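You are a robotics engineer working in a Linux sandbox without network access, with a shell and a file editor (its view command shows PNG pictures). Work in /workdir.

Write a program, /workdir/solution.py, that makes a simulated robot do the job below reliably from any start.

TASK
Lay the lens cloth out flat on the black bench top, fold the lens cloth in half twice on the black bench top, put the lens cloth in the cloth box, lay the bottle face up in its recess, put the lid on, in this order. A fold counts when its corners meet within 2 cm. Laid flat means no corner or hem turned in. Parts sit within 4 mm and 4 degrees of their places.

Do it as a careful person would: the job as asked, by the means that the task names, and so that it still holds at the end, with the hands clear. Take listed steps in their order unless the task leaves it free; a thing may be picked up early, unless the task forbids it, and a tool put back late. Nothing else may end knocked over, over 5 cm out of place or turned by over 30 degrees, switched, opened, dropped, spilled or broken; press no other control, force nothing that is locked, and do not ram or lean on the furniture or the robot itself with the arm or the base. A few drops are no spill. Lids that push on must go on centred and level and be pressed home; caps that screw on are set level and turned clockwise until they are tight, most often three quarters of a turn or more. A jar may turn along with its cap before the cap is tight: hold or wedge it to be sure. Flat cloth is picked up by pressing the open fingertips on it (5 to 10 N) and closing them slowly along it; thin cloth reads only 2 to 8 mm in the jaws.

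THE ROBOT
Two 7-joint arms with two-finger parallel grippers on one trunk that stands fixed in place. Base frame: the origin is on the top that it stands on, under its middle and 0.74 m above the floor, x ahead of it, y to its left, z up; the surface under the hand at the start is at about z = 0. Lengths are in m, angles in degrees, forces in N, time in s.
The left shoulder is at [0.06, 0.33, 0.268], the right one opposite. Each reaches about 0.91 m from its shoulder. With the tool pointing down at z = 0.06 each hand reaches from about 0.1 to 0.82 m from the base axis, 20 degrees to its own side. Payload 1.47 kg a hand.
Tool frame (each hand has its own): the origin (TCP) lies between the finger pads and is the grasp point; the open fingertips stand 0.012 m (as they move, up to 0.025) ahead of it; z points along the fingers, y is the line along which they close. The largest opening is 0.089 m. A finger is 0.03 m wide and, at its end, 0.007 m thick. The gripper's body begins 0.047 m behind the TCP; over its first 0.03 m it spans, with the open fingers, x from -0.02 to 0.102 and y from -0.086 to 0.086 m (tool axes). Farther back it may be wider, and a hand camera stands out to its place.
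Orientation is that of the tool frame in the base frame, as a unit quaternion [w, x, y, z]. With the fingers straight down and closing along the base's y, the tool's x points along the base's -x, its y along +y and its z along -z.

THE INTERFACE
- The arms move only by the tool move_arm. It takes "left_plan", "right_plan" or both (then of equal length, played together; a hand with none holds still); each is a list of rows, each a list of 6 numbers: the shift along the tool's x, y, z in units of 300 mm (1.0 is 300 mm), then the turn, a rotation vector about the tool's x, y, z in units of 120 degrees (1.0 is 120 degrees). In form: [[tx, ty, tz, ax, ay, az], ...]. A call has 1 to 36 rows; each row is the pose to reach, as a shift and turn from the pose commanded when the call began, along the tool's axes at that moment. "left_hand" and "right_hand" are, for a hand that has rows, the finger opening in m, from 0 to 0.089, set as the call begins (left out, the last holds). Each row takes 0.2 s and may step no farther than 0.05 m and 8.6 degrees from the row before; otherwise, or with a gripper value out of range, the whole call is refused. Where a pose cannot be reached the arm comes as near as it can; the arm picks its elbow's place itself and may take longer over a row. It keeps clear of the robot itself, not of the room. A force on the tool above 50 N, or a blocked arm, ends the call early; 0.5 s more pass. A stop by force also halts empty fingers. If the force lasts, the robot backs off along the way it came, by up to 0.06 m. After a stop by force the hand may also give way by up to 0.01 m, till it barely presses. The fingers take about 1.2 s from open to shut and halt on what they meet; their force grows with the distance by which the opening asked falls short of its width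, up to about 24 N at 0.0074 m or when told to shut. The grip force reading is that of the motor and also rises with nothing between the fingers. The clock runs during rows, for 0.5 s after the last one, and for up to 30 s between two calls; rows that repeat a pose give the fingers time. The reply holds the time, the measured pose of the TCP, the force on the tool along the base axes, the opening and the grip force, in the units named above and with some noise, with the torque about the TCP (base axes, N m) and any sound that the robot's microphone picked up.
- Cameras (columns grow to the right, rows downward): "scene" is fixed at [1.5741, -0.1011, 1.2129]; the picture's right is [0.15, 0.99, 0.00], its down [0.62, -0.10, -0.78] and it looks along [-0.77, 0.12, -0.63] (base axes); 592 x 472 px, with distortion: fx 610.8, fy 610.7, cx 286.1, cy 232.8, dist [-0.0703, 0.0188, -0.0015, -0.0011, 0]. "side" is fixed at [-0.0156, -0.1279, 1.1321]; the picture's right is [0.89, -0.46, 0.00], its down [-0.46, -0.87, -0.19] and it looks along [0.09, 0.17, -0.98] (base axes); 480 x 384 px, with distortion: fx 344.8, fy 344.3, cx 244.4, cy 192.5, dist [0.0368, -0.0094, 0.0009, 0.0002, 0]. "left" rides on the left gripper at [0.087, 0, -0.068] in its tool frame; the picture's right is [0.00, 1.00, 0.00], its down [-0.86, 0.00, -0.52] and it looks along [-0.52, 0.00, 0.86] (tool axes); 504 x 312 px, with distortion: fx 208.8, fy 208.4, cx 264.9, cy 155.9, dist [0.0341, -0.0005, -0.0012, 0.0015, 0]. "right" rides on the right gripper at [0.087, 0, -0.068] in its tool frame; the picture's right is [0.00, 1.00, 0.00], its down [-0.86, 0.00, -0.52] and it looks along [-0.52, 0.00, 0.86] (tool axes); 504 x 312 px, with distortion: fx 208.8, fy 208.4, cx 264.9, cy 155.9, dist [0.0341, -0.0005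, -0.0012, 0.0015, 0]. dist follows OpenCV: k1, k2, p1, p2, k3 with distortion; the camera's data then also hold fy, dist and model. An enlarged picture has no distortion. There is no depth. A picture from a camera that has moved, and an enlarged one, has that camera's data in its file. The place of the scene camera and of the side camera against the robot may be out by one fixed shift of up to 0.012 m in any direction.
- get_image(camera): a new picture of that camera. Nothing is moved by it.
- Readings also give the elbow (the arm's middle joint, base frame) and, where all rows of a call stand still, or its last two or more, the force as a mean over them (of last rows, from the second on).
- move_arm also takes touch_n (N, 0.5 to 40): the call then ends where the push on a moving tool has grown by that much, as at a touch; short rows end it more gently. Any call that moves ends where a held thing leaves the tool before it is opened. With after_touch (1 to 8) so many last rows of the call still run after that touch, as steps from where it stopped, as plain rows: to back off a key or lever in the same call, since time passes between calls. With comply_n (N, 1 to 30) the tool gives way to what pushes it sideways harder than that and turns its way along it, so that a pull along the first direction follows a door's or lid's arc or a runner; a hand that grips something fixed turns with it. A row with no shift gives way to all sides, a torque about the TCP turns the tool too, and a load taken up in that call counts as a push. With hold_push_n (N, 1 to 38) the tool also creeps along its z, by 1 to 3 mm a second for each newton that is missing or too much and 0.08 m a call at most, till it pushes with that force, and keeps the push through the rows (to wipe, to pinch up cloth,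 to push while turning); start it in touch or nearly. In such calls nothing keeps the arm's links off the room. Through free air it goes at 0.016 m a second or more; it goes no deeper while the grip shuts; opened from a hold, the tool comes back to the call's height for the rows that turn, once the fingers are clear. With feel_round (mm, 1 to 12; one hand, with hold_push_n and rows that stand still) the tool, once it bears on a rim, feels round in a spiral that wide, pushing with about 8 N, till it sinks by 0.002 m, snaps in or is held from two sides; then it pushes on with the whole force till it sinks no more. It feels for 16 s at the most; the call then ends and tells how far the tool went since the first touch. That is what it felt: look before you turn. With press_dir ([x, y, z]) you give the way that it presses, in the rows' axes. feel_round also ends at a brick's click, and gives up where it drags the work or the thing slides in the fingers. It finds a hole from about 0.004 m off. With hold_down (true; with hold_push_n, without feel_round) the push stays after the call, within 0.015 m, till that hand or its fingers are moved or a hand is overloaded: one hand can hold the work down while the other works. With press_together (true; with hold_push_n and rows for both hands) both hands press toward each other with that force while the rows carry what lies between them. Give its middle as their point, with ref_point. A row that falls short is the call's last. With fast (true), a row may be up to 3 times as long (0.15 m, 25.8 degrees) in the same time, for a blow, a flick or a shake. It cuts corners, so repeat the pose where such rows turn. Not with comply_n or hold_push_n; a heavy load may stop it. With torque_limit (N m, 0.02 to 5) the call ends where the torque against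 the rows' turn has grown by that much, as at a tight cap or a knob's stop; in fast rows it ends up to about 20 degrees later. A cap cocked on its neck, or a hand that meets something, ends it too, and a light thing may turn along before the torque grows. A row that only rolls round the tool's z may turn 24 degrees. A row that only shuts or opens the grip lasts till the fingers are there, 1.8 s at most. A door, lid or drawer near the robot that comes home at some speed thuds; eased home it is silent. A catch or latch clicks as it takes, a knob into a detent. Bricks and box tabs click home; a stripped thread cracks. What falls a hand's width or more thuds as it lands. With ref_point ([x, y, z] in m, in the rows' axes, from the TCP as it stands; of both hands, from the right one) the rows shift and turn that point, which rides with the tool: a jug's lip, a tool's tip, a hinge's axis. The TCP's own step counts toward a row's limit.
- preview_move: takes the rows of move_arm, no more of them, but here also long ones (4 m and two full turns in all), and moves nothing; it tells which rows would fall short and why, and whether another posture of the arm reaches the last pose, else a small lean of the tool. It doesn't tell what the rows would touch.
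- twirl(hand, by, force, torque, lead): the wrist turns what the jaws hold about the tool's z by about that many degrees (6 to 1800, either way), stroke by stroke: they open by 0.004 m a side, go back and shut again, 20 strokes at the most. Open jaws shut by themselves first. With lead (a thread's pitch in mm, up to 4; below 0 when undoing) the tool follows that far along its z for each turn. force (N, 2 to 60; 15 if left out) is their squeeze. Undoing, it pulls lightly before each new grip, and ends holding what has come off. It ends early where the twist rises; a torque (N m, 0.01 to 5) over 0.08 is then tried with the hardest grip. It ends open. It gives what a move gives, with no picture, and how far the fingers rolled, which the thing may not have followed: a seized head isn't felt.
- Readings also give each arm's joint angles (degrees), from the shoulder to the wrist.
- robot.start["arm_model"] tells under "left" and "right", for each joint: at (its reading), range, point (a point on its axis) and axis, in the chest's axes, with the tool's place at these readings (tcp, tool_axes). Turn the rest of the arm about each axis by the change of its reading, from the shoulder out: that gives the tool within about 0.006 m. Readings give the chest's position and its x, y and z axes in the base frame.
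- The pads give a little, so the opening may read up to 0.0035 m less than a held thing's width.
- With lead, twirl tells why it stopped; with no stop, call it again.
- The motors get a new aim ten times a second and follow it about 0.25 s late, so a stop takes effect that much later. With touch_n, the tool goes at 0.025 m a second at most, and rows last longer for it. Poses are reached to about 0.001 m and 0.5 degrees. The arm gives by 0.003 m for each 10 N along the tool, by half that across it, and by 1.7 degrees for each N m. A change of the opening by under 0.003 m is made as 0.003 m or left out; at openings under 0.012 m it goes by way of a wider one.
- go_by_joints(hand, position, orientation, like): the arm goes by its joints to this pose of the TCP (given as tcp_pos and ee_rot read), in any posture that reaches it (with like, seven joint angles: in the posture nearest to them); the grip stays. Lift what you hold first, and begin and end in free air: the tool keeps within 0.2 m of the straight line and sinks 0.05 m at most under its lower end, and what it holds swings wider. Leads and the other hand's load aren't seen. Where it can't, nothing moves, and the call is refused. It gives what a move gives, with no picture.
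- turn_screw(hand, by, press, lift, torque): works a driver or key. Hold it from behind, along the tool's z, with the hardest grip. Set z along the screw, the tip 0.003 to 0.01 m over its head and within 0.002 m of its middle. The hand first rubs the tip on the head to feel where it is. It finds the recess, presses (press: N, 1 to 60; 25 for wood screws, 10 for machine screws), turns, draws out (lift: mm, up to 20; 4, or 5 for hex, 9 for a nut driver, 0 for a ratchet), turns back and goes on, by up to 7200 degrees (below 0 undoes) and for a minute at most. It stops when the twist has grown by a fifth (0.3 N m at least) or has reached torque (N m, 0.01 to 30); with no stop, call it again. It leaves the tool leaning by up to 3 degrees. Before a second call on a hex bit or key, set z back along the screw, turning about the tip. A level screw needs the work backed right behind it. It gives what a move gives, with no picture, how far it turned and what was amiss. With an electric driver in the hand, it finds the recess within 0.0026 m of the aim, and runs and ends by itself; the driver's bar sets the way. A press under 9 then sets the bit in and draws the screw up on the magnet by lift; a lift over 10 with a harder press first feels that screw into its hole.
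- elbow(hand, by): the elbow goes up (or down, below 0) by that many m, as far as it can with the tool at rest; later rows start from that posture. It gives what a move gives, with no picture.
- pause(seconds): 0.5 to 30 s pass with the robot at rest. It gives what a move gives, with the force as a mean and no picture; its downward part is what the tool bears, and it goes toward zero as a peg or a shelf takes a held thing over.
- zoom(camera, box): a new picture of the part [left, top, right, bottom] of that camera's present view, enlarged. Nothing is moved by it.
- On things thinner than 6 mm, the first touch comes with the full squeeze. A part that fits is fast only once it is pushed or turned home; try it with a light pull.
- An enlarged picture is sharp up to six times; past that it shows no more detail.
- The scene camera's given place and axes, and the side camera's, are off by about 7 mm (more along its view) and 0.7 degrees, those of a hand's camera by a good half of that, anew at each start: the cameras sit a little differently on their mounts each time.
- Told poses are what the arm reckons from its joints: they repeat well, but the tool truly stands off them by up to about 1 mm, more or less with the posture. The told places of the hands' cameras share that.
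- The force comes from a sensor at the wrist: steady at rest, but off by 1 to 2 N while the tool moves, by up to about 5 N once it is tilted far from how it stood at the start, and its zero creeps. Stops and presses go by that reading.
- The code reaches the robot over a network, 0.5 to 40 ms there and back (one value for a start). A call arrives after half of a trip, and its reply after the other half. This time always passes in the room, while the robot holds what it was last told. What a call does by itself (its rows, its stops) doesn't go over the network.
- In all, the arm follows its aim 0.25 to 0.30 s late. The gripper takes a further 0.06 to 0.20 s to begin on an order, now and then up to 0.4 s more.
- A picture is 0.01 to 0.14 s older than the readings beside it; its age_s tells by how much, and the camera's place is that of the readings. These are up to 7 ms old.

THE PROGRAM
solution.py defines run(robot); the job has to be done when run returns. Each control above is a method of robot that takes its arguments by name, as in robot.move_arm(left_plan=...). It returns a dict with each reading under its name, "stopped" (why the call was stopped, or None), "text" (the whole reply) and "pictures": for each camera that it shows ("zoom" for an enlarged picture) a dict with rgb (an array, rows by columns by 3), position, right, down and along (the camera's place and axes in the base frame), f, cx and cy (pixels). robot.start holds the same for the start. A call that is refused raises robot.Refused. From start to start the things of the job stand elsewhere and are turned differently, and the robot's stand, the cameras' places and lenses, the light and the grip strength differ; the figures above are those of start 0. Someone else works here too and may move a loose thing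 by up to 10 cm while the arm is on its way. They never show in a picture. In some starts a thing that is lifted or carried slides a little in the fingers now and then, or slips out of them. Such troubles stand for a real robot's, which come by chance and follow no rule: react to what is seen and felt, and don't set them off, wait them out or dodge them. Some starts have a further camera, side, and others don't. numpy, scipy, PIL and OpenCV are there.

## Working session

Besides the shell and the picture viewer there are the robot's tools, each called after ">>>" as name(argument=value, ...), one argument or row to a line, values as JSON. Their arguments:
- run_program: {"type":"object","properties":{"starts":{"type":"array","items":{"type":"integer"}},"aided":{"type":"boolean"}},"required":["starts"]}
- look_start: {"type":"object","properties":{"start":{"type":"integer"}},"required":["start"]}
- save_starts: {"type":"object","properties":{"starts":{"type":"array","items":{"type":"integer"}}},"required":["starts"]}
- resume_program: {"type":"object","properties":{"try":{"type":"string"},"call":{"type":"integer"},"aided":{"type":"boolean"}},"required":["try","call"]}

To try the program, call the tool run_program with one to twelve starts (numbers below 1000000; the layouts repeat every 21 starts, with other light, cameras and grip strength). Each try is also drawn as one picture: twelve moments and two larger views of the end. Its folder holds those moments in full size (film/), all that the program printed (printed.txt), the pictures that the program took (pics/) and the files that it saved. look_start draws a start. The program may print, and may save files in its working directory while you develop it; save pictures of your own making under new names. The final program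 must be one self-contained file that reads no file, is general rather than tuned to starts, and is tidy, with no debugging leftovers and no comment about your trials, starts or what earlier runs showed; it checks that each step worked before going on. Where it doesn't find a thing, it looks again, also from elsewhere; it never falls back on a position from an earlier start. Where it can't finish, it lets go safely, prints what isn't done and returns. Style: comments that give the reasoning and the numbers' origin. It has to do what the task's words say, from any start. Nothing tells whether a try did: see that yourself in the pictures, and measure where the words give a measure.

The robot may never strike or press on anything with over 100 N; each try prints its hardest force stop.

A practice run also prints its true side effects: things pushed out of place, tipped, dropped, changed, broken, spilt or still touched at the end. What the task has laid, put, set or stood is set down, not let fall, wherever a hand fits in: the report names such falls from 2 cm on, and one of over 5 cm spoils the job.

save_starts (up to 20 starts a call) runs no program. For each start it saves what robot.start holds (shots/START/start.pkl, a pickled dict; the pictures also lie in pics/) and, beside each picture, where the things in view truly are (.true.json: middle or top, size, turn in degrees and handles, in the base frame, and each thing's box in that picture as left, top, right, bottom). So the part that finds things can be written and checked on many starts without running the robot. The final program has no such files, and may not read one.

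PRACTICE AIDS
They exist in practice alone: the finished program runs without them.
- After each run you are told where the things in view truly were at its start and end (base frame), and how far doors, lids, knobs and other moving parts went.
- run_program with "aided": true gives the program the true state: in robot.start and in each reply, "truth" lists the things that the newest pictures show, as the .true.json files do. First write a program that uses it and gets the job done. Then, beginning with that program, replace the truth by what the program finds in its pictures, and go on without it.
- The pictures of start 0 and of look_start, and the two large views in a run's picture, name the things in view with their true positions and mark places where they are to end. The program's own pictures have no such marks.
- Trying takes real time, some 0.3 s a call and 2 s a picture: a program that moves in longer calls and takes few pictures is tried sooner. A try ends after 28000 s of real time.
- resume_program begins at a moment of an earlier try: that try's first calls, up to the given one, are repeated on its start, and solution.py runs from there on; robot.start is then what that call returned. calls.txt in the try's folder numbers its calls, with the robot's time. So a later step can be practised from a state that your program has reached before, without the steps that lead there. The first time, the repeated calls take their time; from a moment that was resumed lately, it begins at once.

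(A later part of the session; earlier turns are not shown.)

```bash
cd /workdir; cat src/50_rigid.py src/80_run.py; cat dev/full.py
```

```text
# ------------------------------------------------------------- rigid things
Grip = namedtuple("Grip", "take held put")  # the poses for closing, for the thing upright in the fingers, and for its goal


class Porter:
    """Finds and carries the box's lid and the bottle."""

    def __init__(self, arms, eyes):
        self.arms, self.eyes = arms, eyes
        self.things = arms.things

    def at_box(self, frame):
        return BOX in self.things and outside(frame[None, :2], self.things[BOX], *BOX.size[:2])[0] < 0.02

    def locate(self, thing, hand):
        """Measures where the thing now stands. If that hand does not find it, the other one searches."""
        guess = self.things.get(thing)
        lift = thing.seat[2] if guess is not None and self.at_box(guess) else 0.0
        for searcher in (hand, other(hand)):
            self.arms.park(other(searcher))
            try:
                seen = self.eyes.find(searcher, thing, guess, lift)
                self.things[thing] = seen.frame
                return seen
            except Trouble as trouble:
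                print(f"{searcher} hand: {trouble}")
        raise Trouble(f"the {thing.name} was not found")

    def accounts_for(self, view):
        """Whether all that is blue or green in the working area belongs to a thing at its known place.
        Left of the box lie other people's things."""
        low, high = (WALL_X + 0.01, self.things[BOX][1] - 0.95), (BENCH_FRONT - 0.01, self.things[BOX][1] + 0.22)
        for _, edge, _ in view.patches(is_blue, LID.top, 0.002) + view.patches(is_green, BOTTLE.top, 0.0006):
            away = np.min([outside(view.on_plane(edge, z), frame, *thing.size[:2])
                           for thing, frame in self.things.items() for z in (0, thing.size[2])], axis=0)
            inside = ((view.on_plane(edge, 0) > low) & (view.on_plane(edge, 0) < high)).all(axis=1)
            if inside.mean() > 0.6 and np.mean(inside & (away > 0.025)) > 0.15:
                return False
        return True

    def grips(self, hand, thing, seen, goals, floor):
        """Ways to take the thing and put it down at a goal, either way round, the best first. The hand
        leans as little as will do, and about the line of closing, so that the pads stay flat on the thing;
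        leaning away from the camera lets that see what is held. Only in a tight place does it close
        rolled or turned askew; the thing then falls into line with the pads as they meet it."""
        arm = self.arms.arm[hand]

        def roomy(q, margin=0.008):
            return self.arms.suits(hand, q, margin) and self.arms.suits(hand, raised(q, q[2] + 0.025), margin)

        def cost(grip):
            lean = grip.held[4:] @ towards(grip.held[3])
            return round(max(-lean, 3 * lean)), 2 * abs(grip.put[3] - grip.held[3]) + abs(grip.held[3] - arm.heading(grip.held))

        rough = thing is BOTTLE and floor == 0 and not self.at_box(seen.frame)
        liberties = product((0, 6, -6, 12, -12, 18, -18), (0, 18, -18, 35, -35)) if rough else [(0, 0)]
        for roll, askew in sorted(liberties, key=lambda degrees: 2.5 * abs(degrees[0]) + abs(degrees[1])):
            frame, holds = seen.frame + [0, 0, askew], []
            for lean, turn in product(range(-42, 34, 3), thing.turns):
                yaw = arm.yaw_near(frame, frame[2] + turn)
                held = pose(frame[:2], 0, yaw, lean * towards(yaw))
                held[2] = touch_height(held, thing.thickness) + thing.tips_at + seen.lift
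                take = held + np.r_[0, 0, 0, 0, roll * towards(yaw + 90)]
                holds += [(take, held)] * int(roomy(take))
            for goal in goals if rough and roll == askew == 0 else goals[:12]:
                grips = []
                for (take, held), flip in product(holds, (0, 180)):
                    put = raised(moved(held, frame, goal + [0, 0, flip]), held[2] - seen.lift + floor)
                    grips.append(Grip(take, held, np.r_[put[:3], arm.yaw_near(put, put[3]), put[4:]]))
                # the elbow drifts on the way to the box, which takes a further 8 mm of room
                free = (grip for grip in sorted(grips, key=cost) if roomy(grip.put, 0.016 if floor else 0.008))
                yield from islice(free, 1 if roll or askew else 8)

    def holds(self, hand, thing):
        return self.arms.rehearsing or abs(self.arms.opening(hand) - thing.thickness) < 0.004

    def pick_up(self, hand, thing, q, spare):
        """Closes the fingers on the thing, coming down with that much to spare between them."""
        arms = self.arms
        arms.hop(hand, arms.arm[hand].eased(raised(q, max(0.12, q[2] + 0.05))))
        arms.move({hand: raised(q, q[2] + 0.045)}, grip=thing.thickness + spare, rest=4)
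        if arms.move({hand: [raised(q, q[2] + 0.025), q]}, touch_n=6):
            raise Trouble(f"the fingers met something above the {thing.name}")
        arms.grip([hand], 0.0)
        if not self.holds(hand, thing):
            raise Slip(f"the {thing.name} is not in the fingers")

    def swing(self, hand, thing, goal):
        """Takes the held thing to the goal pose, at that pose's height. Beside the arm's column it goes
        round that, and it is turned mostly where it is the farthest from it."""
        arm = self.arms.arm[hand]
        pivot = np.r_[arm.shoulder[:2], 0]

        def to_front(q):
            excess = arm.heading(q) - np.clip(arm.heading(q), -45, 45)
            return [moved(q, pivot, pivot - [0, 0, turn]) for turn in np.linspace(0, excess, 1 + int(abs(excess) / 10 + 0.99))]

        out, back = to_front(raised(self.arms.at(hand), goal[2])), to_front(goal)[::-1]
        first, last = out[-1], back[0]
        turn = arm.yaw_near(last, last[3]) - first[3]
        across = []
        for t in np.linspace(0, 1, 3 + int(abs(turn) / 12))[1:-1]:
            share = t ** 2 if arm.radius(last) > arm.radius(first) else 1 - (1 - t) ** 2
            across.append(moved(first, np.r_[first[:2], 0], np.r_[first[:2] + t * (last - first)[:2], turn * share]))
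        for leg in (out, across + back) if len(out) > 1 else (out + across + back,):
            self.arms.move({hand: leg}, step=0.03, exact=thing is LID)
            self.arms.elbow_up(hand)
        if not self.holds(hand, thing):
            raise Slip(f"the {thing.name} has slipped")

    def lower(self, hand, q):
        """Lowers the held thing until it stands. Returns how far above q that is."""
        self.arms.move({hand: raised(q, q[2] + 0.02)}, exact=True, step=0.02)
        self.arms.move({hand: raised(q, q[2] - 0.006)}, exact=True, touch_n=5)
        return self.arms.at(hand)[2] - q[2]

    def seat(self, hand, thing, q):
        """Lowers the thing into its seat, which has some 3 mm of play. If it comes to stand high,
        on a rim, the hand tries 4 mm to each side, and stays where it got the lowest."""
        heights = {}
        for along, across in sorted(product((0, 0.004, -0.004), repeat=2), key=lambda step: np.hypot(*step)):
            offset = tuple(along * towards(q[3]) + across * towards(q[3] + 90))
            heights[offset] = self.lower(hand, shifted(q, offset))
            print("high", round(heights[offset], 4))
            if heights[offset] < thing.seated_within:
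                return
            self.arms.rise([hand], q[2] + 0.02, exact=True)
        self.lower(hand, shifted(q, min(heights, key=heights.get)))

    def release(self, hand, thing, spare):
        self.arms.grip([hand], thing.thickness + spare)
        self.arms.move({hand: raised(self.arms.at(hand), self.arms.at(hand)[2] + 0.02)})
        self.arms.rise([hand], 0.135)

    def _transfer(self, hand, thing, grip, from_box, to_box, clearance):
        arms = self.arms
        upright = touch_height(grip.held, thing.thickness) + thing.tips_at  # the TCP's height with the thing on the bench
        height = max(upright + (BOX.top + clearance if from_box or to_box else 0.045), grip.held[2] + 0.015)
        self.pick_up(hand, thing, grip.take, thing.spare_in_box if from_box else 0.03)
        self.swing(hand, thing, raised(grip.put, height))
        if to_box:
            self.seat(hand, thing, grip.put)
        else:
            self.lower(hand, grip.put)
        if to_box and thing is LID:
            arms.grip([hand], 0.0, rest=4, hold_push_n=15, press_dir=list(arms.frame(hand)[1].inv().apply([0, 0, -1])))
        self.release(hand, thing, thing.spare_in_box if to_box else 0.012)

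    def carry(self, hand, thing, seen, goals):
        """Takes the thing to the first of the goals for which all moves are free. Returns whether there was one."""
        arms = self.arms
        arms.park(other(hand))
        from_box, to_box = self.at_box(seen.frame), self.at_box(goals[0])
        seen = seen._replace(lift=seen.lift if from_box or seen.lift > 0.004 else 0.0)
        with arms.working_on(thing, *[BOX] * int(from_box or to_box)) as frames:
            # A thing that tips or slides in the fingers would catch the box's rim, so it is carried as high as may be.
            for grip, clearance in ((grip, clearance) for grip in islice(self.grips(hand, thing, seen, goals, thing.seat[2] * to_box), 150)
                                    for clearance in ((0.045, 0.025) if from_box or to_box else (0,))):
                if arms.can(self._transfer, hand, thing, grip, from_box, to_box, clearance):
                    try:
                        self._transfer(hand, thing, grip, from_box, to_box, clearance)
                    except Barred:
                        if self.holds(hand, thing) and arms.now[hand + "_grip_force"] > 5:  # back to where it came from
                            self.swing(hand, thing, raised(grip.held, arms.at(hand)[2]))
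                            self.lower(hand, grip.held)
                        raise
                    finally:
                        frames[thing] = np.r_[arms.at(hand)[:2], seen.frame[2] + arms.at(hand)[3] - grip.held[3]]
                        self._empty(hand, thing)
                    return True
        return False

    def _empty(self, hand, thing):
        """After a mishap: sets down what the hand still holds, right where it is, and clears the hand away."""
        arms = self.arms
        if arms.now[hand + "_grip_force"] > 5:
            if self.holds(hand, thing):
                arms.move({hand: raised(arms.at(hand), TIPS_DOWN)}, touch_n=5)
            self.release(hand, thing, thing.spare_in_box)
        arms.rise([hand], 0.135)

    def shift(self, thing, goals, will_do):
        """Puts the thing on the bench at one of the goals, unless the place where it stands will do."""
        for _ in range(5):
            try:
                seen = self.locate(thing, self._nearer_hand(thing))
                if seen.lift < 0.004 and will_do(seen.frame):
                    return
                hand = self._nearer_hand(thing)
                if not any(self.carry(h, thing, seen, goals) for h in (hand, other(hand))):
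                    break
            except Trouble as trouble:
                print(f"moving the {thing.name}: {trouble}")
        raise Trouble(f"the {thing.name} could not be moved")

    def _nearer_hand(self, thing):
        return "left" if self.things[thing][1] > 0 or self.at_box(self.things[thing]) else "right"

    def install(self, thing, middle):
        """Puts the thing on its seat at the box. Only the left hand reaches that from every start, so the
        thing first goes to the middle of the bench; there it also gets its turn."""
        along, turn, floor = thing.seat

        def seat():
            box = self.locate(BOX, "left").frame
            return np.r_[box[:2] + along * towards(box[2]), box[2] + turn]

        for _ in range(6):
            try:
                spots = self._free_spots(thing, np.r_[middle, self.things[BOX][2] + turn])
                self.shift(thing, spots, lambda frame: any(dist(frame[:2], spot[:2]) < 0.02 and abs(wrap(frame[2] - spot[2], 180)) < 10
                                                           for spot in spots))
                goal = seat()
                if not self.carry("left", thing, self.locate(thing, "left"), [goal]):
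                    raise Trouble("the way to the box is not free")
                seen = self.locate(thing, "left")
                if thing is BOTTLE:  # the box may have been moved meanwhile; under the lid, the height tells
                    goal = seat()
                print("seated", seen.frame - goal, seen.lift - floor)
                if -0.006 < seen.lift - floor < thing.seated_within and dist(seen.frame[:2], goal[:2]) < 0.012:
                    return
                print(f"the {thing.name} is not in its seat")
            except Trouble as trouble:
                print(f"placing the {thing.name}: {trouble}")
        raise Trouble(f"the {thing.name} would not go into its seat")

    def _free_spots(self, thing, wanted):
        spots = [wanted + [x, y, 0] for y in (0, -0.04, 0.04, -0.1, 0.1) for x in (0, -0.04)]
        return [spot for spot in spots if all(apart(spot, thing.size, frame, t.size) > 0.03
                                              for t, frame in self.things.items() if t is not thing)] or [wanted]




def run(robot):
    job = Folder(robot)
    steps = [("finding the things", job.survey), ("making room", job.make_room),
             ("laying out, folding and packing the cloth", job.pack_cloth),
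             ("packing the bottle", job.pack_bottle), ("putting the lid on", job.close_box)]
    for done, (_, step) in enumerate(steps):
        try:
            step()
        except (Trouble, Unsafe, robot.Refused) as trouble:
            print(f"Stopped, as {trouble}. Not done: {'; '.join(name for name, _ in steps[done:])}.")
            break
    with suppress(Unsafe):
        job.recover()
CAP=1150
def instrument(J):
    r=J.arms.robot
    watch(J,['unfurl','spread','tend','knead','tease','draw','take_stock','first_fold','second_fold','stow','pack_bottle','close_box'])
    f0=J.check_fold
    def chk(*a):
        if 'lens cloth' in r.truth:
            c=TC(r); D=np.linalg.norm(c[:,None]-c[None],axis=2)
            m=np.sort(D,axis=1)[:,1].max() if a[1]>0.2 else D.max()
            print('TRUE miss %.3f'%m); log(c)
        return f0(*a)
    J.check_fold=chk
def main(r):
    J=Folder(r); J.survey(); instrument(J)
    J.make_room(); save(J)
    J.pack_cloth(); J.pack_bottle(); J.close_box(); J.recover()
    print('DONE',r.n,r.t)
```

```bash
cd /workdir; sed -n 1,290p src/60_job.py
```

```text
# ---------------------------------------------------------------------- job
EMPTY = 0.001      # shut jaws read less than this only with nothing between them

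OUT = 0.07         # the cloth is laid down so far ahead of its place, and then drawn back over the bench's edge

# How far inside a tip the fingers close, and from what opening. A small bite gets a single
# layer most often, a larger one holds more surely.
BITES = ((0.016, 0.04), (0.022, 0.05), (0.025, 0.07), (0.035, 0.06))
# A pinch leaves a crease. One across a tip makes that curl, whereas the hem keeps one along itself flat.
HEM_BITES = ((0.023, 0.042), (0.022, 0.05), (0.025, 0.07))


class Job:
    def __init__(self, robot):
        self.arms = Arms(robot)
        self.eyes = Eyes(self.arms)
        self.porter = Porter(self.arms, self.eyes)
        self.things = self.arms.things
        self.place = None
        self.surprises = 0
        self.last_spread = None

    # ------------------------------------------------------------ getting ready
    def survey(self):
        arms, eyes = self.arms, self.eyes
        for hand, thing in (("left", BOX), ("right", LID)):
            self.park()
            self.things[thing] = eyes.calibrate(hand, thing, eyes.find(hand, thing).frame)
        self.porter.locate(BOTTLE, "right")

    @property
    def lane(self):
        """The y along which the folded cloth lies: there both hands can clamp it at the bench's edge."""
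        return min(-0.06, self.place[1] + 0.02)

    def make_room(self):
        """Chooses the place for the flat cloth, and moves the bottle and the lid out of its way."""
        # That place is at the bench's front edge, clear of the box, and as nearly between the
        # shoulders as that allows, because both hands must work close to them.
        box_edge = corners_of(self.things[BOX], *BOX.size[:2])[:, 1].min()
        self.place = np.array([BENCH_FRONT - CLOTH / 2 - 0.01, min(0.0, box_edge - CLOTH / 2 - 0.04)])
        left, right = self.place[1] + CLOTH / 2 + 0.07, min(self.place[1] - CLOTH / 2 - 0.07, self.lane - 0.17)
        zone = (np.array([self.place[0] + 0.02, (left + right) / 2, 0]), (CLOTH + 0.11, left - right))
        lid_aside = np.array([0.385, right - LID.width / 2 - 0.01, 0])
        lid_goes = apart(self.things[LID], LID.size, *zone) < -0.005
        taken = [zone] + [(lid_aside, np.add(LID.size, 0.02))] * int(lid_goes)

        def clear(frame, gap=0.0):
            return all(apart(frame, BOTTLE.size, *area) > gap for area in taken)

        bottle = self.things[BOTTLE]
        if not clear(bottle):
            # The room that is left lies round the right column; the bench ends 0.955 right of the box.
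            arm = self.arms.arm["right"]
            spots = [np.r_[arm.shoulder[:2] + radius * towards(heading), heading + askew] for radius in (0.16, 0.19, 0.22)
                     for heading in range(-90, 91, 10) for askew in (0, bottle[2] - arm.heading(bottle))]
            spots = [spot for spot in spots if spot[1] > self.things[BOX][1] - 0.88 and clear(spot, 0.01)
                     and apart(spot, BOTTLE.size, self.things[LID], LID.size) > 0.01]
            self.porter.shift(BOTTLE, sorted(spots, key=lambda spot: dist(spot[:2], bottle[:2])), clear)
        if lid_goes:
            self.porter.shift(LID, [lid_aside], lambda frame: apart(frame, LID.size, *zone) > -0.005)

    def take_stock(self):
        """Someone has moved something: measures all things anew, and clears the cloth's place again."""
        self.surprises += 1
        for hand, thing in (("right", LID), ("right", BOTTLE), ("left", BOX)):
            self.porter.locate(thing, hand)
        self.make_room()

    # ------------------------------------------------------------ handling cloth
    def holds(self, *hands):
        return self.arms.rehearsing or all(EMPTY < self.arms.opening(h) < 0.012 for h in hands)

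    def see_cloth(self, xy=None, height=0.44):
        """The outline of the whole cloth, seen from above."""
        looks = [("right", self.place if xy is None else xy)] + [(h, np.array(place)) for h in HANDS for place in SEARCH[h][:2]]
        for hand, place in looks:
            try:
                for _ in range(4):
                    self.arms.park(other(hand))
                    view = self.eyes.look(hand, place, height, 0.26, 0)
                    if self.surprises < 2 and not self.porter.accounts_for(view):
                        self.take_stock()
                        continue
                    outline = Outline(view)
                    if outline.true.mean() > 0.97 or dist(outline.middle, place) < 0.03:
                        if outline.share < 0.08:  # half of what the tightest heap covers
                            raise Trouble("that yellow patch is too small")
                        return outline
                    place = outline.middle
            except Trouble as trouble:
                print(f"looking for the cloth: {trouble}")
        raise Trouble("the cloth is not to be seen")

    def _closing_yaw(self, hand, xy, inward):
        """Closing along inward, with the cloth towards the other hand's side if the wrist allows."""
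        yaw = inward + 90 * SIDE[hand]
        return yaw if abs(wrap(yaw - self.arms.arm[hand].heading(xy))) < 125 else yaw + 180

    def pinch(self, spots, opening):
        """Presses the open fingertips on the cloth ({hand: (xy, yaw)}), closes them slowly, and lifts
        a little. Returns whether all hands hold."""
        arms = self.arms
        poses = {h: arms.grasp_pose(h, xy, yaw) for h, (xy, yaw) in spots.items()}
        hands = list(poses)
        arms.move({h: [raised(q, 0.09), raised(q, 0.04)] for h, q in poses.items()}, grip=opening)
        arms.move({h: raised(q, 0.02) for h, q in poses.items()}, exact=True, touch_n=4)
        arms.grip(hands, opening, rest=2, hold_push_n=8)
        for narrower in (0.03, 0.014, 0.0):
            self._squeeze(hands, narrower, hold_push_n=8)
        # A finger that drags on the bare bench spends part of the squeeze; a second try gets it all.
        weak = [h for h in hands if arms.now[h + "_grip_force"] < 12 and self.holds(h)]
        if weak:
            self._squeeze(weak, 0.009)
            self._squeeze(weak, 0.0)
        try:
            arms.rise(hands, 0.05)
        except Slip:
            return False
        return self.holds(*hands)

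    def _squeeze(self, hands, opening, **options):
        try:
            self.arms.grip(hands, opening, **options)
        except Slip:  # cloth that bunches up between the fingers is taken for a loss
            self.arms.grip(hands, opening, **options)

    def take(self, hand, tip, bites=BITES, turn=0):
        """Pinches the cloth at that tip, closing along its bisector or, turned by 45 degrees, across
        one of its hems. Returns the tip as it was last seen."""
        for bite, opening in bites:
            yaw = self._closing_yaw(hand, tip.xy, tip.inward + turn)
            view = self.eyes.look(hand, tip.xy, 0.21, 0.09, yaw)
            if not self.arms.rehearsing:
                closer = Outline(view).farthest(tip.inward + 180, tip.xy)
                if dist(closer.xy, tip.xy) > 0.041:
                    raise Trouble("the cloth has moved")
                tip = closer if abs(wrap(closer.inward - tip.inward)) < 25 else closer._replace(inward=tip.inward)
            xy = tip.xy + bite * towards(tip.inward + turn) + 0.014 * bool(turn) * towards(tip.inward - turn)
            if self.pinch({hand: (xy, self._closing_yaw(hand, xy, tip.inward + turn))}, opening):
                return tip
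            self.let_go(hand)
        raise Trouble("the cloth could not be pinched")

    def let_go(self, *hands):
        self.arms.grip(hands, 0.04)
        self.arms.rise(hands, 0.12, fast=True)

    def wipe_off(self, ways):
        """Lets go and strokes the pinched fold out, each hand along its bearing."""
        arms = self.arms
        arms.grip(list(ways), 0.03)
        strokes = {}
        for h in ways:
            stroke = [arms.arm[h].eased(shifted(arms.at(h), t * towards(ways[h]))) for t in np.linspace(0, 0.035, 4)]
            strokes[h] = [raised(q, touch_height(q, 0.03) + 0.003) for q in stroke]
        arms.move(strokes)
        arms.rise(list(ways), 0.12, fast=True)

    def stretch(self, pair, first, last):
        """Parts the hands (pair(half span) gives their poses) until the cloth pulls, which it does all at
        once. Returns half the span at which it was last slack."""
        arms = self.arms
        forces = []
        for half in np.arange(first, last, 0.005):
            poses = pair(half)
            arms.move(poses, rest=2)
            if arms.rehearsing:
                continue
            between = unit(poses["left"][:3] - poses["right"][:3])
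            forces.append(np.subtract(arms.now["right_mean force"], arms.now["left_mean force"]) @ between / 2)
            if forces[-1] - forces[0] > 0.9:
                break
        if not self.holds(*HANDS):
            raise Slip("the cloth has slipped")
        return half - 0.005

    # ------------------------------------------------------------ laying it flat
    def pinchable(self, hand, xy):
        """Whether that hand can get its fingers down there, clear of the other things."""
        if xy[0] > BENCH_FRONT or self.arms.arm[other(hand)].radius(xy) < COLUMN_BERTH:
            return False
        if any(outside(xy[None], frame, *thing.size[:2])[0] < 0.03 for thing, frame in self.things.items()):
            return False
        return 0.17 < self.arms.arm[hand].radius(xy) < 0.70 and np.hypot(*xy) > 0.14

    def fetch(self, outline):
        """If the cloth lies in its compartment of the box, the left hand lifts it out. Returns whether it did."""
        arms, box = self.arms, self.things[BOX]
        spots = [box[:2] + (COMPARTMENT + along) * towards(box[2]) + across * towards(box[2] + 90)
                 for along, across in product((0, -0.05, 0.05), repeat=2)]
        depths = [cv2.pointPolygonTest(outline.points.astype(np.float32), tuple(spot), True) for spot in spots]
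        if max(depths) < 0.01:
            return False
        spot = spots[np.argmax(np.minimum(depths, 0.03))]
        arms.park("right")
        arms.hop("left", pose(spot, 0.14, box[2]))
        with arms.working_on(BOX):
            if not self.pinch({"left": (spot, box[2])}, 0.04):
                self.let_go("left")
                raise Slip("the cloth could not be pinched")
            arms.rise(["left"], 0.38, step=0.02)
        return True

    def first_hold(self, outline, preferred):
        """Takes the cloth by its most outstanding tip. Returns the hand that has it."""
        choices = [(dist(tip.xy, outline.middle) - 0.001 * tip.angle - 0.1 * abs(self.arms.arm[h].radius(tip.xy) - 0.4)
                    + 0.05 * (h == preferred), h, tip)
                   for tip in outline.tips(170) for h in HANDS if self.pinchable(h, tip.xy + 0.02 * towards(tip.inward))]
        for _, hand, tip in sorted(choices, key=lambda choice: -choice[0]):
            try:
                self.arms.park(other(hand))
                self.take(hand, tip)
                return hand
            except Trouble as trouble:
                print(f"taking the cloth: {trouble}")
                self.recover()
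        raise Trouble("no tip of the cloth is in reach")

    def drape(self, hand, top=0.47):
        """Lets the cloth hang from the hand at that height and trails it down on the bench, so that
        what hung lowest, which is a corner, becomes its tail."""
        arms, y, side = self.arms, self.place[1], SIDE[hand]
        way = [pose((0.37, y + side * (out - 1.3 * (0.47 - top))), z) for out, z in ((0.08, 0.32), (0.24, 0.17), (0.34, 0.095))]
        way.insert(0, pose((0.37, y - side * 0.14), top))
        here = arms.at(hand)
        arms.move({hand: [raised(here, max(here[2], 0.12)), raised(way[0], max(here[2], 0.25))]})
        arms.move({hand: way[0]}, step=0.016, rest=3)  # slowly, or it leaves the bench swinging
        arms.move({hand: way[1:]})
        if not self.holds(hand):
            raise Slip("the cloth has slipped")

    def unfurl(self, outline):
        """From any state to one with a free hem. One hand gets a corner, the other a point on a hem near
        the opposite corner. The cloth hangs folded along the line between them; as that misses the
        diagonal, the larger part juts out with two neighbouring corners when it is laid down.
        Returns where the first hand's corner lies."""
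        arms = self.arms
        keeper = "right" if self.place[1] > -0.04 else "left"  # it will end the farther from its column
        fetched = self.fetch(outline)
        hand = "left" if fetched else self.first_hold(outline, other(keeper))
        for trails in range(6):
            self.drape(hand, 0.35 if fetched and not trails else 0.47)  # still folded, it hangs less low
            outline = Outline(self.eyes.look(other(hand), np.array([0.36, self.place[1] - SIDE[hand] * 0.03]), 0.38, 0.25, 0))
            tail = int(np.argmax(np.linalg.norm(outline.points - arms.at(hand)[:2], axis=1)))
            axis = outline.points[tail] - arms.at(hand)[:2]
            length = np.linalg.norm(axis)
            print("trail", hand, round(length, 3))
            # only from a corner does the cloth trail much longer than a hem
            if hand == keeper and length > (0.35 if trails < 2 else 0.27):
                break
            self.let_go(hand)
            arms.park(hand)
            hand = other(hand)
            # A short trail is still bundled up. With both fingers well on it, the pinch gets its top layer only.
            self.take(hand, outline.tip(tail), BITES if length > 0.2 else BITES[::-1])
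        else:
            raise Trouble("the cloth stays bundled up")
        beside = (tail + np.r_[-80:-55, 55:80]) % len(outline.points)
        sideways = np.abs((outline.points[beside] - outline.points[tail]) @ left_of(unit(axis)))
        self.take(other(hand), outline.tip(beside[np.argmax(sideways)]), bites=BITES[1:])
        apex = 35 * SIDE[hand]
        middle = self.place - [0.055, 0.03 * (hand == "left")]

        def pair(half, ahead=0.22, z=0.32):
            return {h: pose(middle + ahead * towards(apex) + half * towards(apex + 90 * SIDE[h]), z, apex) for h in HANDS}

        arms.move({h: [raised(arms.at(h), 0.14), pair(0.13)[h]] for h in HANDS})
        half = self.stretch(pair, 0.13, 0.21)
        print("diagonal", round(2 * half, 3))
        arms.move({h: [pair(half, ahead, z)[h] for ahead, z in ((0.25, 0.29), (0.19, 0.24), (0.02, 0.07), (0, 0.04))] for h in HANDS})
        self.let_go(*HANDS)
        return arms.at(hand)[:2]

    def hems(self, tips, flaws, nearly_flat):
        """The hems to lift the cloth by, the best first, each as ({hand: corner}, (way, quarter turns)). The cloth keeps the
        same face up, or the pinched corners would be left turned over: so it is laid towards the robot
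        (way -1) or away from it (way 1) as it lies beyond the hem or before it. The corners that end at
        the front pass over the bench's edge, which cures most flaws."""
        choices = []
        for (i, left), (k, right) in permutations(enumerate(tips), 2):
            ahead = wrap(bearing(left.xy - right.xy) - 90)
            corners = {"left": left, "right": right}
            if not (0.25 - 0.03 * nearly_flat < dist(left.xy, right.xy) < 0.335 and abs(ahead) < 115
                    and all(self.pinchable(h, tip.xy + 0.02 * towards(tip.inward)) for h, tip in corners.items())):
                continue
            cramped = sum(max(0, 0.2 - self.arms.arm[h].radius(tip.xy)) for h, tip in corners.items())
            held = flaws[i] + flaws[k]
            free = sum(flaws) - held
            for way, left_over in {1: 0.2 * held + 0.7 * free, -1: 8 + held + 0.1 * free}.items():
```

```bash
cd /workdir; sed -n 290,540p src/60_job.py
```

```text
            for way, left_over in {1: 0.2 * held + 0.7 * free, -1: 8 + held + 0.1 * free}.items():
                askew = [abs(wrap(tip.inward - ahead + SIDE[h] * (90 + 45 * way))) for h, tip in corners.items()]
                if max(askew) < 34:
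                    kind = way, round(ahead / 90)
                    cost = (left_over if nearly_flat else held) + 0.3 * sum(askew) + 0.03 * abs(ahead) + 200 * cramped
                    choices.append((cost + 25 * (kind == self.last_spread), corners, kind))  # what has just failed comes late
        return [choice[1:] for choice in sorted(choices, key=lambda choice: choice[0])]

    def spread(self, corners, way):
        """Lifts the cloth by two corners so that it hangs open, and lays it down."""
        arms = self.arms
        yaws, turns = {}, {h: -45 * SIDE[h] * way * (abs(tip.angle - 90) < 20) for h, tip in corners.items()}
        self.park()
        for hand in sorted(HANDS, key=lambda h: corners[h].xy[0]):
            inward = self.take(hand, corners[hand], HEM_BITES if turns[hand] else BITES, turns[hand]).inward
            yaws[hand] = arms.at(hand)[3] + wrap(-SIDE[hand] * (90 + 45 * way) - inward)
        x, y = self.place

        def pair(half, ahead=0.05, z=0.345):
            # close to the shoulders the wrists lean forward, side by side
            lean = np.clip((0.06 - ahead) * 700 * z, 0, 42)
            return {h: pose((x + ahead, y + half * SIDE[h]), z, yaws[h], (lean, 0)) for h in HANDS}

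        def go(*stops, **options):
            arms.move({h: [pair(half, *stop)[h] for stop in stops] for h in HANDS}, **options)

        # the hem swings round its middle, so that the hands keep their distance
        half = 0.125 if all(turns.values()) else 0.115
        askew = wrap(bearing(arms.at("left")[:2] - arms.at("right")[:2]) - 90)
        halfway = {h: (raised(arms.at(h), 0.09) + pair(half, 0.04, 0.2)[h]) / 2 for h in HANDS}
        middle = (halfway["left"][:2] + halfway["right"][:2]) / 2
        arms.move({h: [raised(arms.at(h), 0.09), np.r_[middle + 0.13 * towards(askew / 2 + 90 * SIDE[h]), halfway[h][2:]],
                       pair(half, 0.04, 0.2)[h], pair(half)[h]] for h in HANDS})
        half = self.stretch(pair, half, 0.155)
        if way == 1:
            # The lower hem touches down at the square's other side. From there the hands come down at
            # 45 degrees, so the cloth is laid without sliding; then they draw it taut and let its corners
            # drop beyond the edge, provided that enough of it trails behind to keep it on the bench.
            go((-0.175, 0.335), step=0.025, rest=4)
            go((-0.15, 0.305), (-0.02, 0.172), step=0.035)
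            trails = arms.rehearsing or any(Outline(self.eyes.snap(h)).points[:, 0].min() < x - 0.11 for h in HANDS)
            go((0.10, 0.05), (0.125, 0.036), *[(0.125 + OUT, 0.03)] * trails, step=0.035)
            return self.let_go(*HANDS)
        # The cloth is let down before the bench and drawn up over its edge.
        go((0.215, 0.345), step=0.025, rest=3)
        go((0.215, 0.13), (0.15, 0.07), (-0.02, 0.045), (OUT - 0.125, 0.032), step=0.03)
        outward = {h: 135 * SIDE[h] + turns[h] for h in HANDS}
        if arms.can(self.wipe_off, outward):
            self.wipe_off(outward)
        else:
            self.let_go(*HANDS)

    def press(self, hand, q, opening, force):
        """Sets the fingertips on the cloth at q and presses. The last millimetres go slowly, as the bench is hard."""
        arms, z = self.arms, touch_height(q, opening)
        if dist(arms.at(hand)[:2], q[:2]) > 0.05:
            arms.hop(hand, arms.arm[hand].eased(raised(q, 0.12)))
        if arms.at(hand)[2] > z + 0.02:
            arms.move({hand: [raised(q, 0.06), raised(q, z + 0.02)]}, grip=opening, rest=3)
            arms.move({hand: raised(q, z + 0.005)}, exact=True, touch_n=2)
        arms.move({hand: raised(q, z - 0.005)}, exact=True, step=0.0015, touch_n=2)
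        arms.grip([hand], opening, rest=1, hold_push_n=force)

    def slide(self, hand, q, opening, by):
        """Draws the cloth over the bench, under fingertips that press on it at q."""
        self.press(hand, q, opening, 4)
        self.arms.move({hand: shifted(self.arms.at(hand), by)}, step=0.008, exact=True, hold_push_n=4)
        self.arms.rise([hand], 0.12)

    def upright(self, hand, xy, inward):
        """A pose at xy in which the flat ends of both fingers bear on the cloth, one behind the other along inward."""
        q = self.arms.grasp_pose(hand, xy, self._closing_yaw(hand, xy, inward))
        if np.hypot(*q[4:]) > 5:
            raise Trouble("a leaning hand would rumple the corner")
        return q

    def tease(self, hand, tip, by):
        """Flattens a ridge behind a corner: the edge of the shut fingers pins the tip and draws it out by that much."""
        outward = towards(tip.inward + 180)
        self.slide(hand, self.upright(hand, tip.xy + 0.002 * outward, tip.inward), 0.0, by * outward)

    def knead(self, hand, corner, inward, depth):
        """Flattens a tip that curls up. The cloth keeps a sharp crease until it is creased the other way: so the
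        outer finger strokes the tip down and pins it, and the fingers raise a ridge at that depth and smooth it out."""
        arms = self.arms
        q = self.upright(hand, corner + depth * towards(inward), inward)
        hover = raised(q, touch_height(q, 0.04) + 0.005)
        behind = shifted(hover, 0.06 * towards(inward))  # clear of a tip that has flipped right over
        arms.hop(hand, raised(behind, 0.12))
        arms.move({hand: [raised(behind, 0.045), behind]}, grip=0.04, rest=1)
        arms.move({hand: hover}, exact=True, step=0.012)
        self.press(hand, q, 0.04, 5)
        for opening in (0.012, 0.046):
            self._squeeze([hand], opening, hold_push_n=5)
        arms.rise([hand], 0.12)

    def withdraw(self, hand):
        """Opens the hand where it is, draws it back along its fingers and parks it."""
        arms = self.arms
        if arms.opening(hand) < 0.02:
            arms.grip([hand], 0.03)
        if arms.at(hand)[2] < 0.09:
            back = arms.at(hand) + np.r_[arms.frame(hand)[1].apply([0, 0, -0.045]), 0, 0, 0]
            column = arms.arm[other(hand)]
            back = shifted(back, max(COLUMN_BERTH + 0.02 - column.radius(back), 0) * towards(column.heading(back)))
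            arms.move({hand: [back, raised(back, 0.12)]}, step=0.02)
        arms.park(hand)

    def recover(self):
        """Clears the hands away. Cloth that hangs from them stays with one hand, which lays it on the bench."""
        bearers = [h for h in HANDS if self.holds(h) and self.arms.at(h)[2] > 0.07][:1]
        steps = [(self.withdraw, h) for h in HANDS if h not in bearers]
        steps += [(step, h) for h in bearers for step in (self.drape, self.withdraw)]
        for step, hand in steps + [(self.withdraw, h) for h in HANDS]:  # one hand may have been in the other's way
            try:
                step(hand)
            except Trouble as trouble:
                print(f"clearing the {hand} hand: {trouble}")

    def park(self):
        try:
            self.arms.park("right", "left")
        except Trouble:
            self.arms.park("left", "right")

    def by_either_hand(self, hands, action, *args):
        """Does the action with the first of these hands that is free to. Returns whether one was."""
        for hand in hands:
            self.arms.park(other(hand))
            if self.arms.can(action, hand, *args):
                try:
                    action(hand, *args)
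                    return True
                except Barred:
                    self.withdraw(hand)
        return False

    def inspect(self, outline, corner, inward):
        """The true tip at that corner of the outline, and its height. From over the cloth's middle a raised tip
        seems farther out than it is; a close view from another side shows by how much."""
        yaw = self._closing_yaw("right", corner, inward)
        try:
            outlines = outline, Outline(self.eyes.look("right", corner, 0.21, 0.08, yaw, yaw + 180))
        except Barred:
            outlines = outline, outline
        tips = [o.farthest(inward + 180, corner).xy for o in outlines]
        slants = [(tip - o.eye[:2]) / o.eye[2] for tip, o in zip(tips, outlines)]
        base = slants[0] - slants[1]
        height = max(0, (tips[0] - tips[1]) @ base / max(base @ base, 0.1))
        return Tip(tips[1] - height * slants[1], inward, 90), height

    def tend(self, outline, fit, tries):
        """Looks closely at each corner, and mends the first that needs it, though not more than twice by the same
        means. Returns None if it has touched one, else the corners' flaws (1 is as much as a fold can bear)."""
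        flaws = []
        for corner in fit.corners:
            inward, which = bearing(fit.frame[:2] - corner), tuple(corner > fit.frame[:2])
            self.arms.park("left")
            tip, height = self.inspect(outline, corner, inward)
            short = (tip.xy - corner) @ towards(inward)
            print("corner", corner, round(short * 1000), round(height * 1000))
            flaws.append(max(short / 0.011, height / 0.012))
            curled = height > 0.0065 or short > 0.02
            tries[which, curled] += flaws[-1] > 0.82
            if flaws[-1] > 0.82 and tries[which, curled] <= 2:
                depth = 0.026 if (short > 0.02) == (tries[which, curled] == 2) else 0.033  # a large flap is creased farther in
                mend = (self.knead, corner, inward, depth) if curled else (self.tease, tip, short - 0.001)
                if self.by_either_hand(HANDS[::-1], *mend):
                    return None
        return np.array(flaws)

    def draw(self, outline, by):
        """Draws the cloth that far over the bench, by the side that goes ahead, so that it stays flat.
        Returns whether a hand was free to."""
        offsets = outline.points - outline.middle
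        in_line = np.abs(offsets @ left_of(unit(by))) < 0.04
        lead = outline.middle + ((offsets[in_line] @ unit(by)).max() - 0.05) * unit(by)
        by = by + 0.008 * unit(by)  # what the cloth lags behind the fingers

        def pull(hand):
            end = self.arms.grasp_pose(hand, lead + by, bearing(by) + 180)
            self.slide(hand, shifted(end, -by), 0.07, by)

        return self.by_either_hand(HANDS[::1 if lead[1] < 0 else -1], pull)

    def bring_in(self, outline, fit, tries):
        """Draws the cloth back from the bench's edge or, if it lies open, to its place. Returns whether it did."""
        by = self.place - fit.frame[:2]
        if outline.points[:, 0].max() > BENCH_FRONT - 0.002:
            near = outline.points[np.abs(outline.points[:, 1] - outline.middle[1]) < 0.04, 0].min()
            back = np.clip(near - self.place[0] + CLOTH / 2, 0.012, 0.12)
            by = np.array([-back, np.clip(self.place[1] - outline.middle[1], -back / 3, back / 3)])
        elif outline.share < 0.88 or np.hypot(*by) < 0.025 + 0.015 * tries["draw"]:
            return False
        tries["draw"] += 1
        return tries["draw"] <= 4 and self.draw(outline, by)

    def lay_anew(self, outline, fit, flaws, sure):
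        """Spreads the cloth by its most promising hem. sure: where a true corner is known to lie, or None.
        Returns whether there was a hem."""
        nearly_flat = outline.share > 0.88
        if nearly_flat:
            tips = [Tip(outline.nearest(corner), bearing(fit.frame[:2] - corner), 90) for corner in fit.corners]
            flaws = 20 * np.clip(flaws - 0.7, 0, 2)
        else:
            tips = [tip for tip in outline.tips(130) if tip.angle > 30]
            known = [sure is not None and dist(tip.xy, sure) < 0.05 for tip in tips]
            flaws = [0 if certain else abs(tip.angle - 90) + 10 for tip, certain in zip(tips, known)]
            tips = [tip._replace(angle=45) if certain else tip for tip, certain in zip(tips, known)]  # it lies doubled
        self.park()
        for corners, kind in self.hems(tips, flaws, nearly_flat):
            if self.arms.can(self.spread, corners, kind[0]):
                print("way", *kind)
                self.last_spread = kind
                self.spread(corners, kind[0])
                return True
        return False

    def flatten(self):
        """Works until the cloth lies flat. Returns its frame."""
        sure, share_before, spreads, tries = None, 0.4, 0, Counter()
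        for _ in range(90):
            try:
                outline = self.see_cloth()
                fit = outline.fit(CLOTH, CLOTH)
                print(f"share {outline.share:.2f} stray {fit.stray:.3f} {(fit.gaps*1000).round()} {(fit.excess*1000).round()}")
                if self.bring_in(outline, fit, tries):
                    continue
                # A corner that is turned in by as little as 2 cm leaves a gap of 14 mm.
                flaws = fit.gaps / 0.011
                if fit.gaps.max() < 0.03 and max(fit.stray, *np.abs(fit.excess)) < 0.022:
                    flaws = self.tend(outline, fit, tries)
                    if flaws is None:
                        continue
                    # Each handling leaves creases of its own, so the demand eases a little with time.
                    if max(*flaws, fit.stray / 0.009, *np.abs(fit.excess) / 0.013) < min(1 + 0.04 * spreads, 1.3):
                        return fit.frame
                # Spreading goes on as long as it opens the cloth further, but not for ever.
                spreads += 1
                promising = sure is not None or (outline.share > min(0.75, share_before + 0.05) and spreads % 9 > 0)
                known, sure, share_before, tries = sure, None, outline.share, Counter()
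                if not (promising and self.lay_anew(outline, fit, flaws, known)):
                    sure, self.last_spread = self.unfurl(outline), None
            except Trouble as trouble:
                print(f"laying the cloth flat: {trouble}")
                self.recover()
        raise Trouble("the cloth would not lie flat")
```

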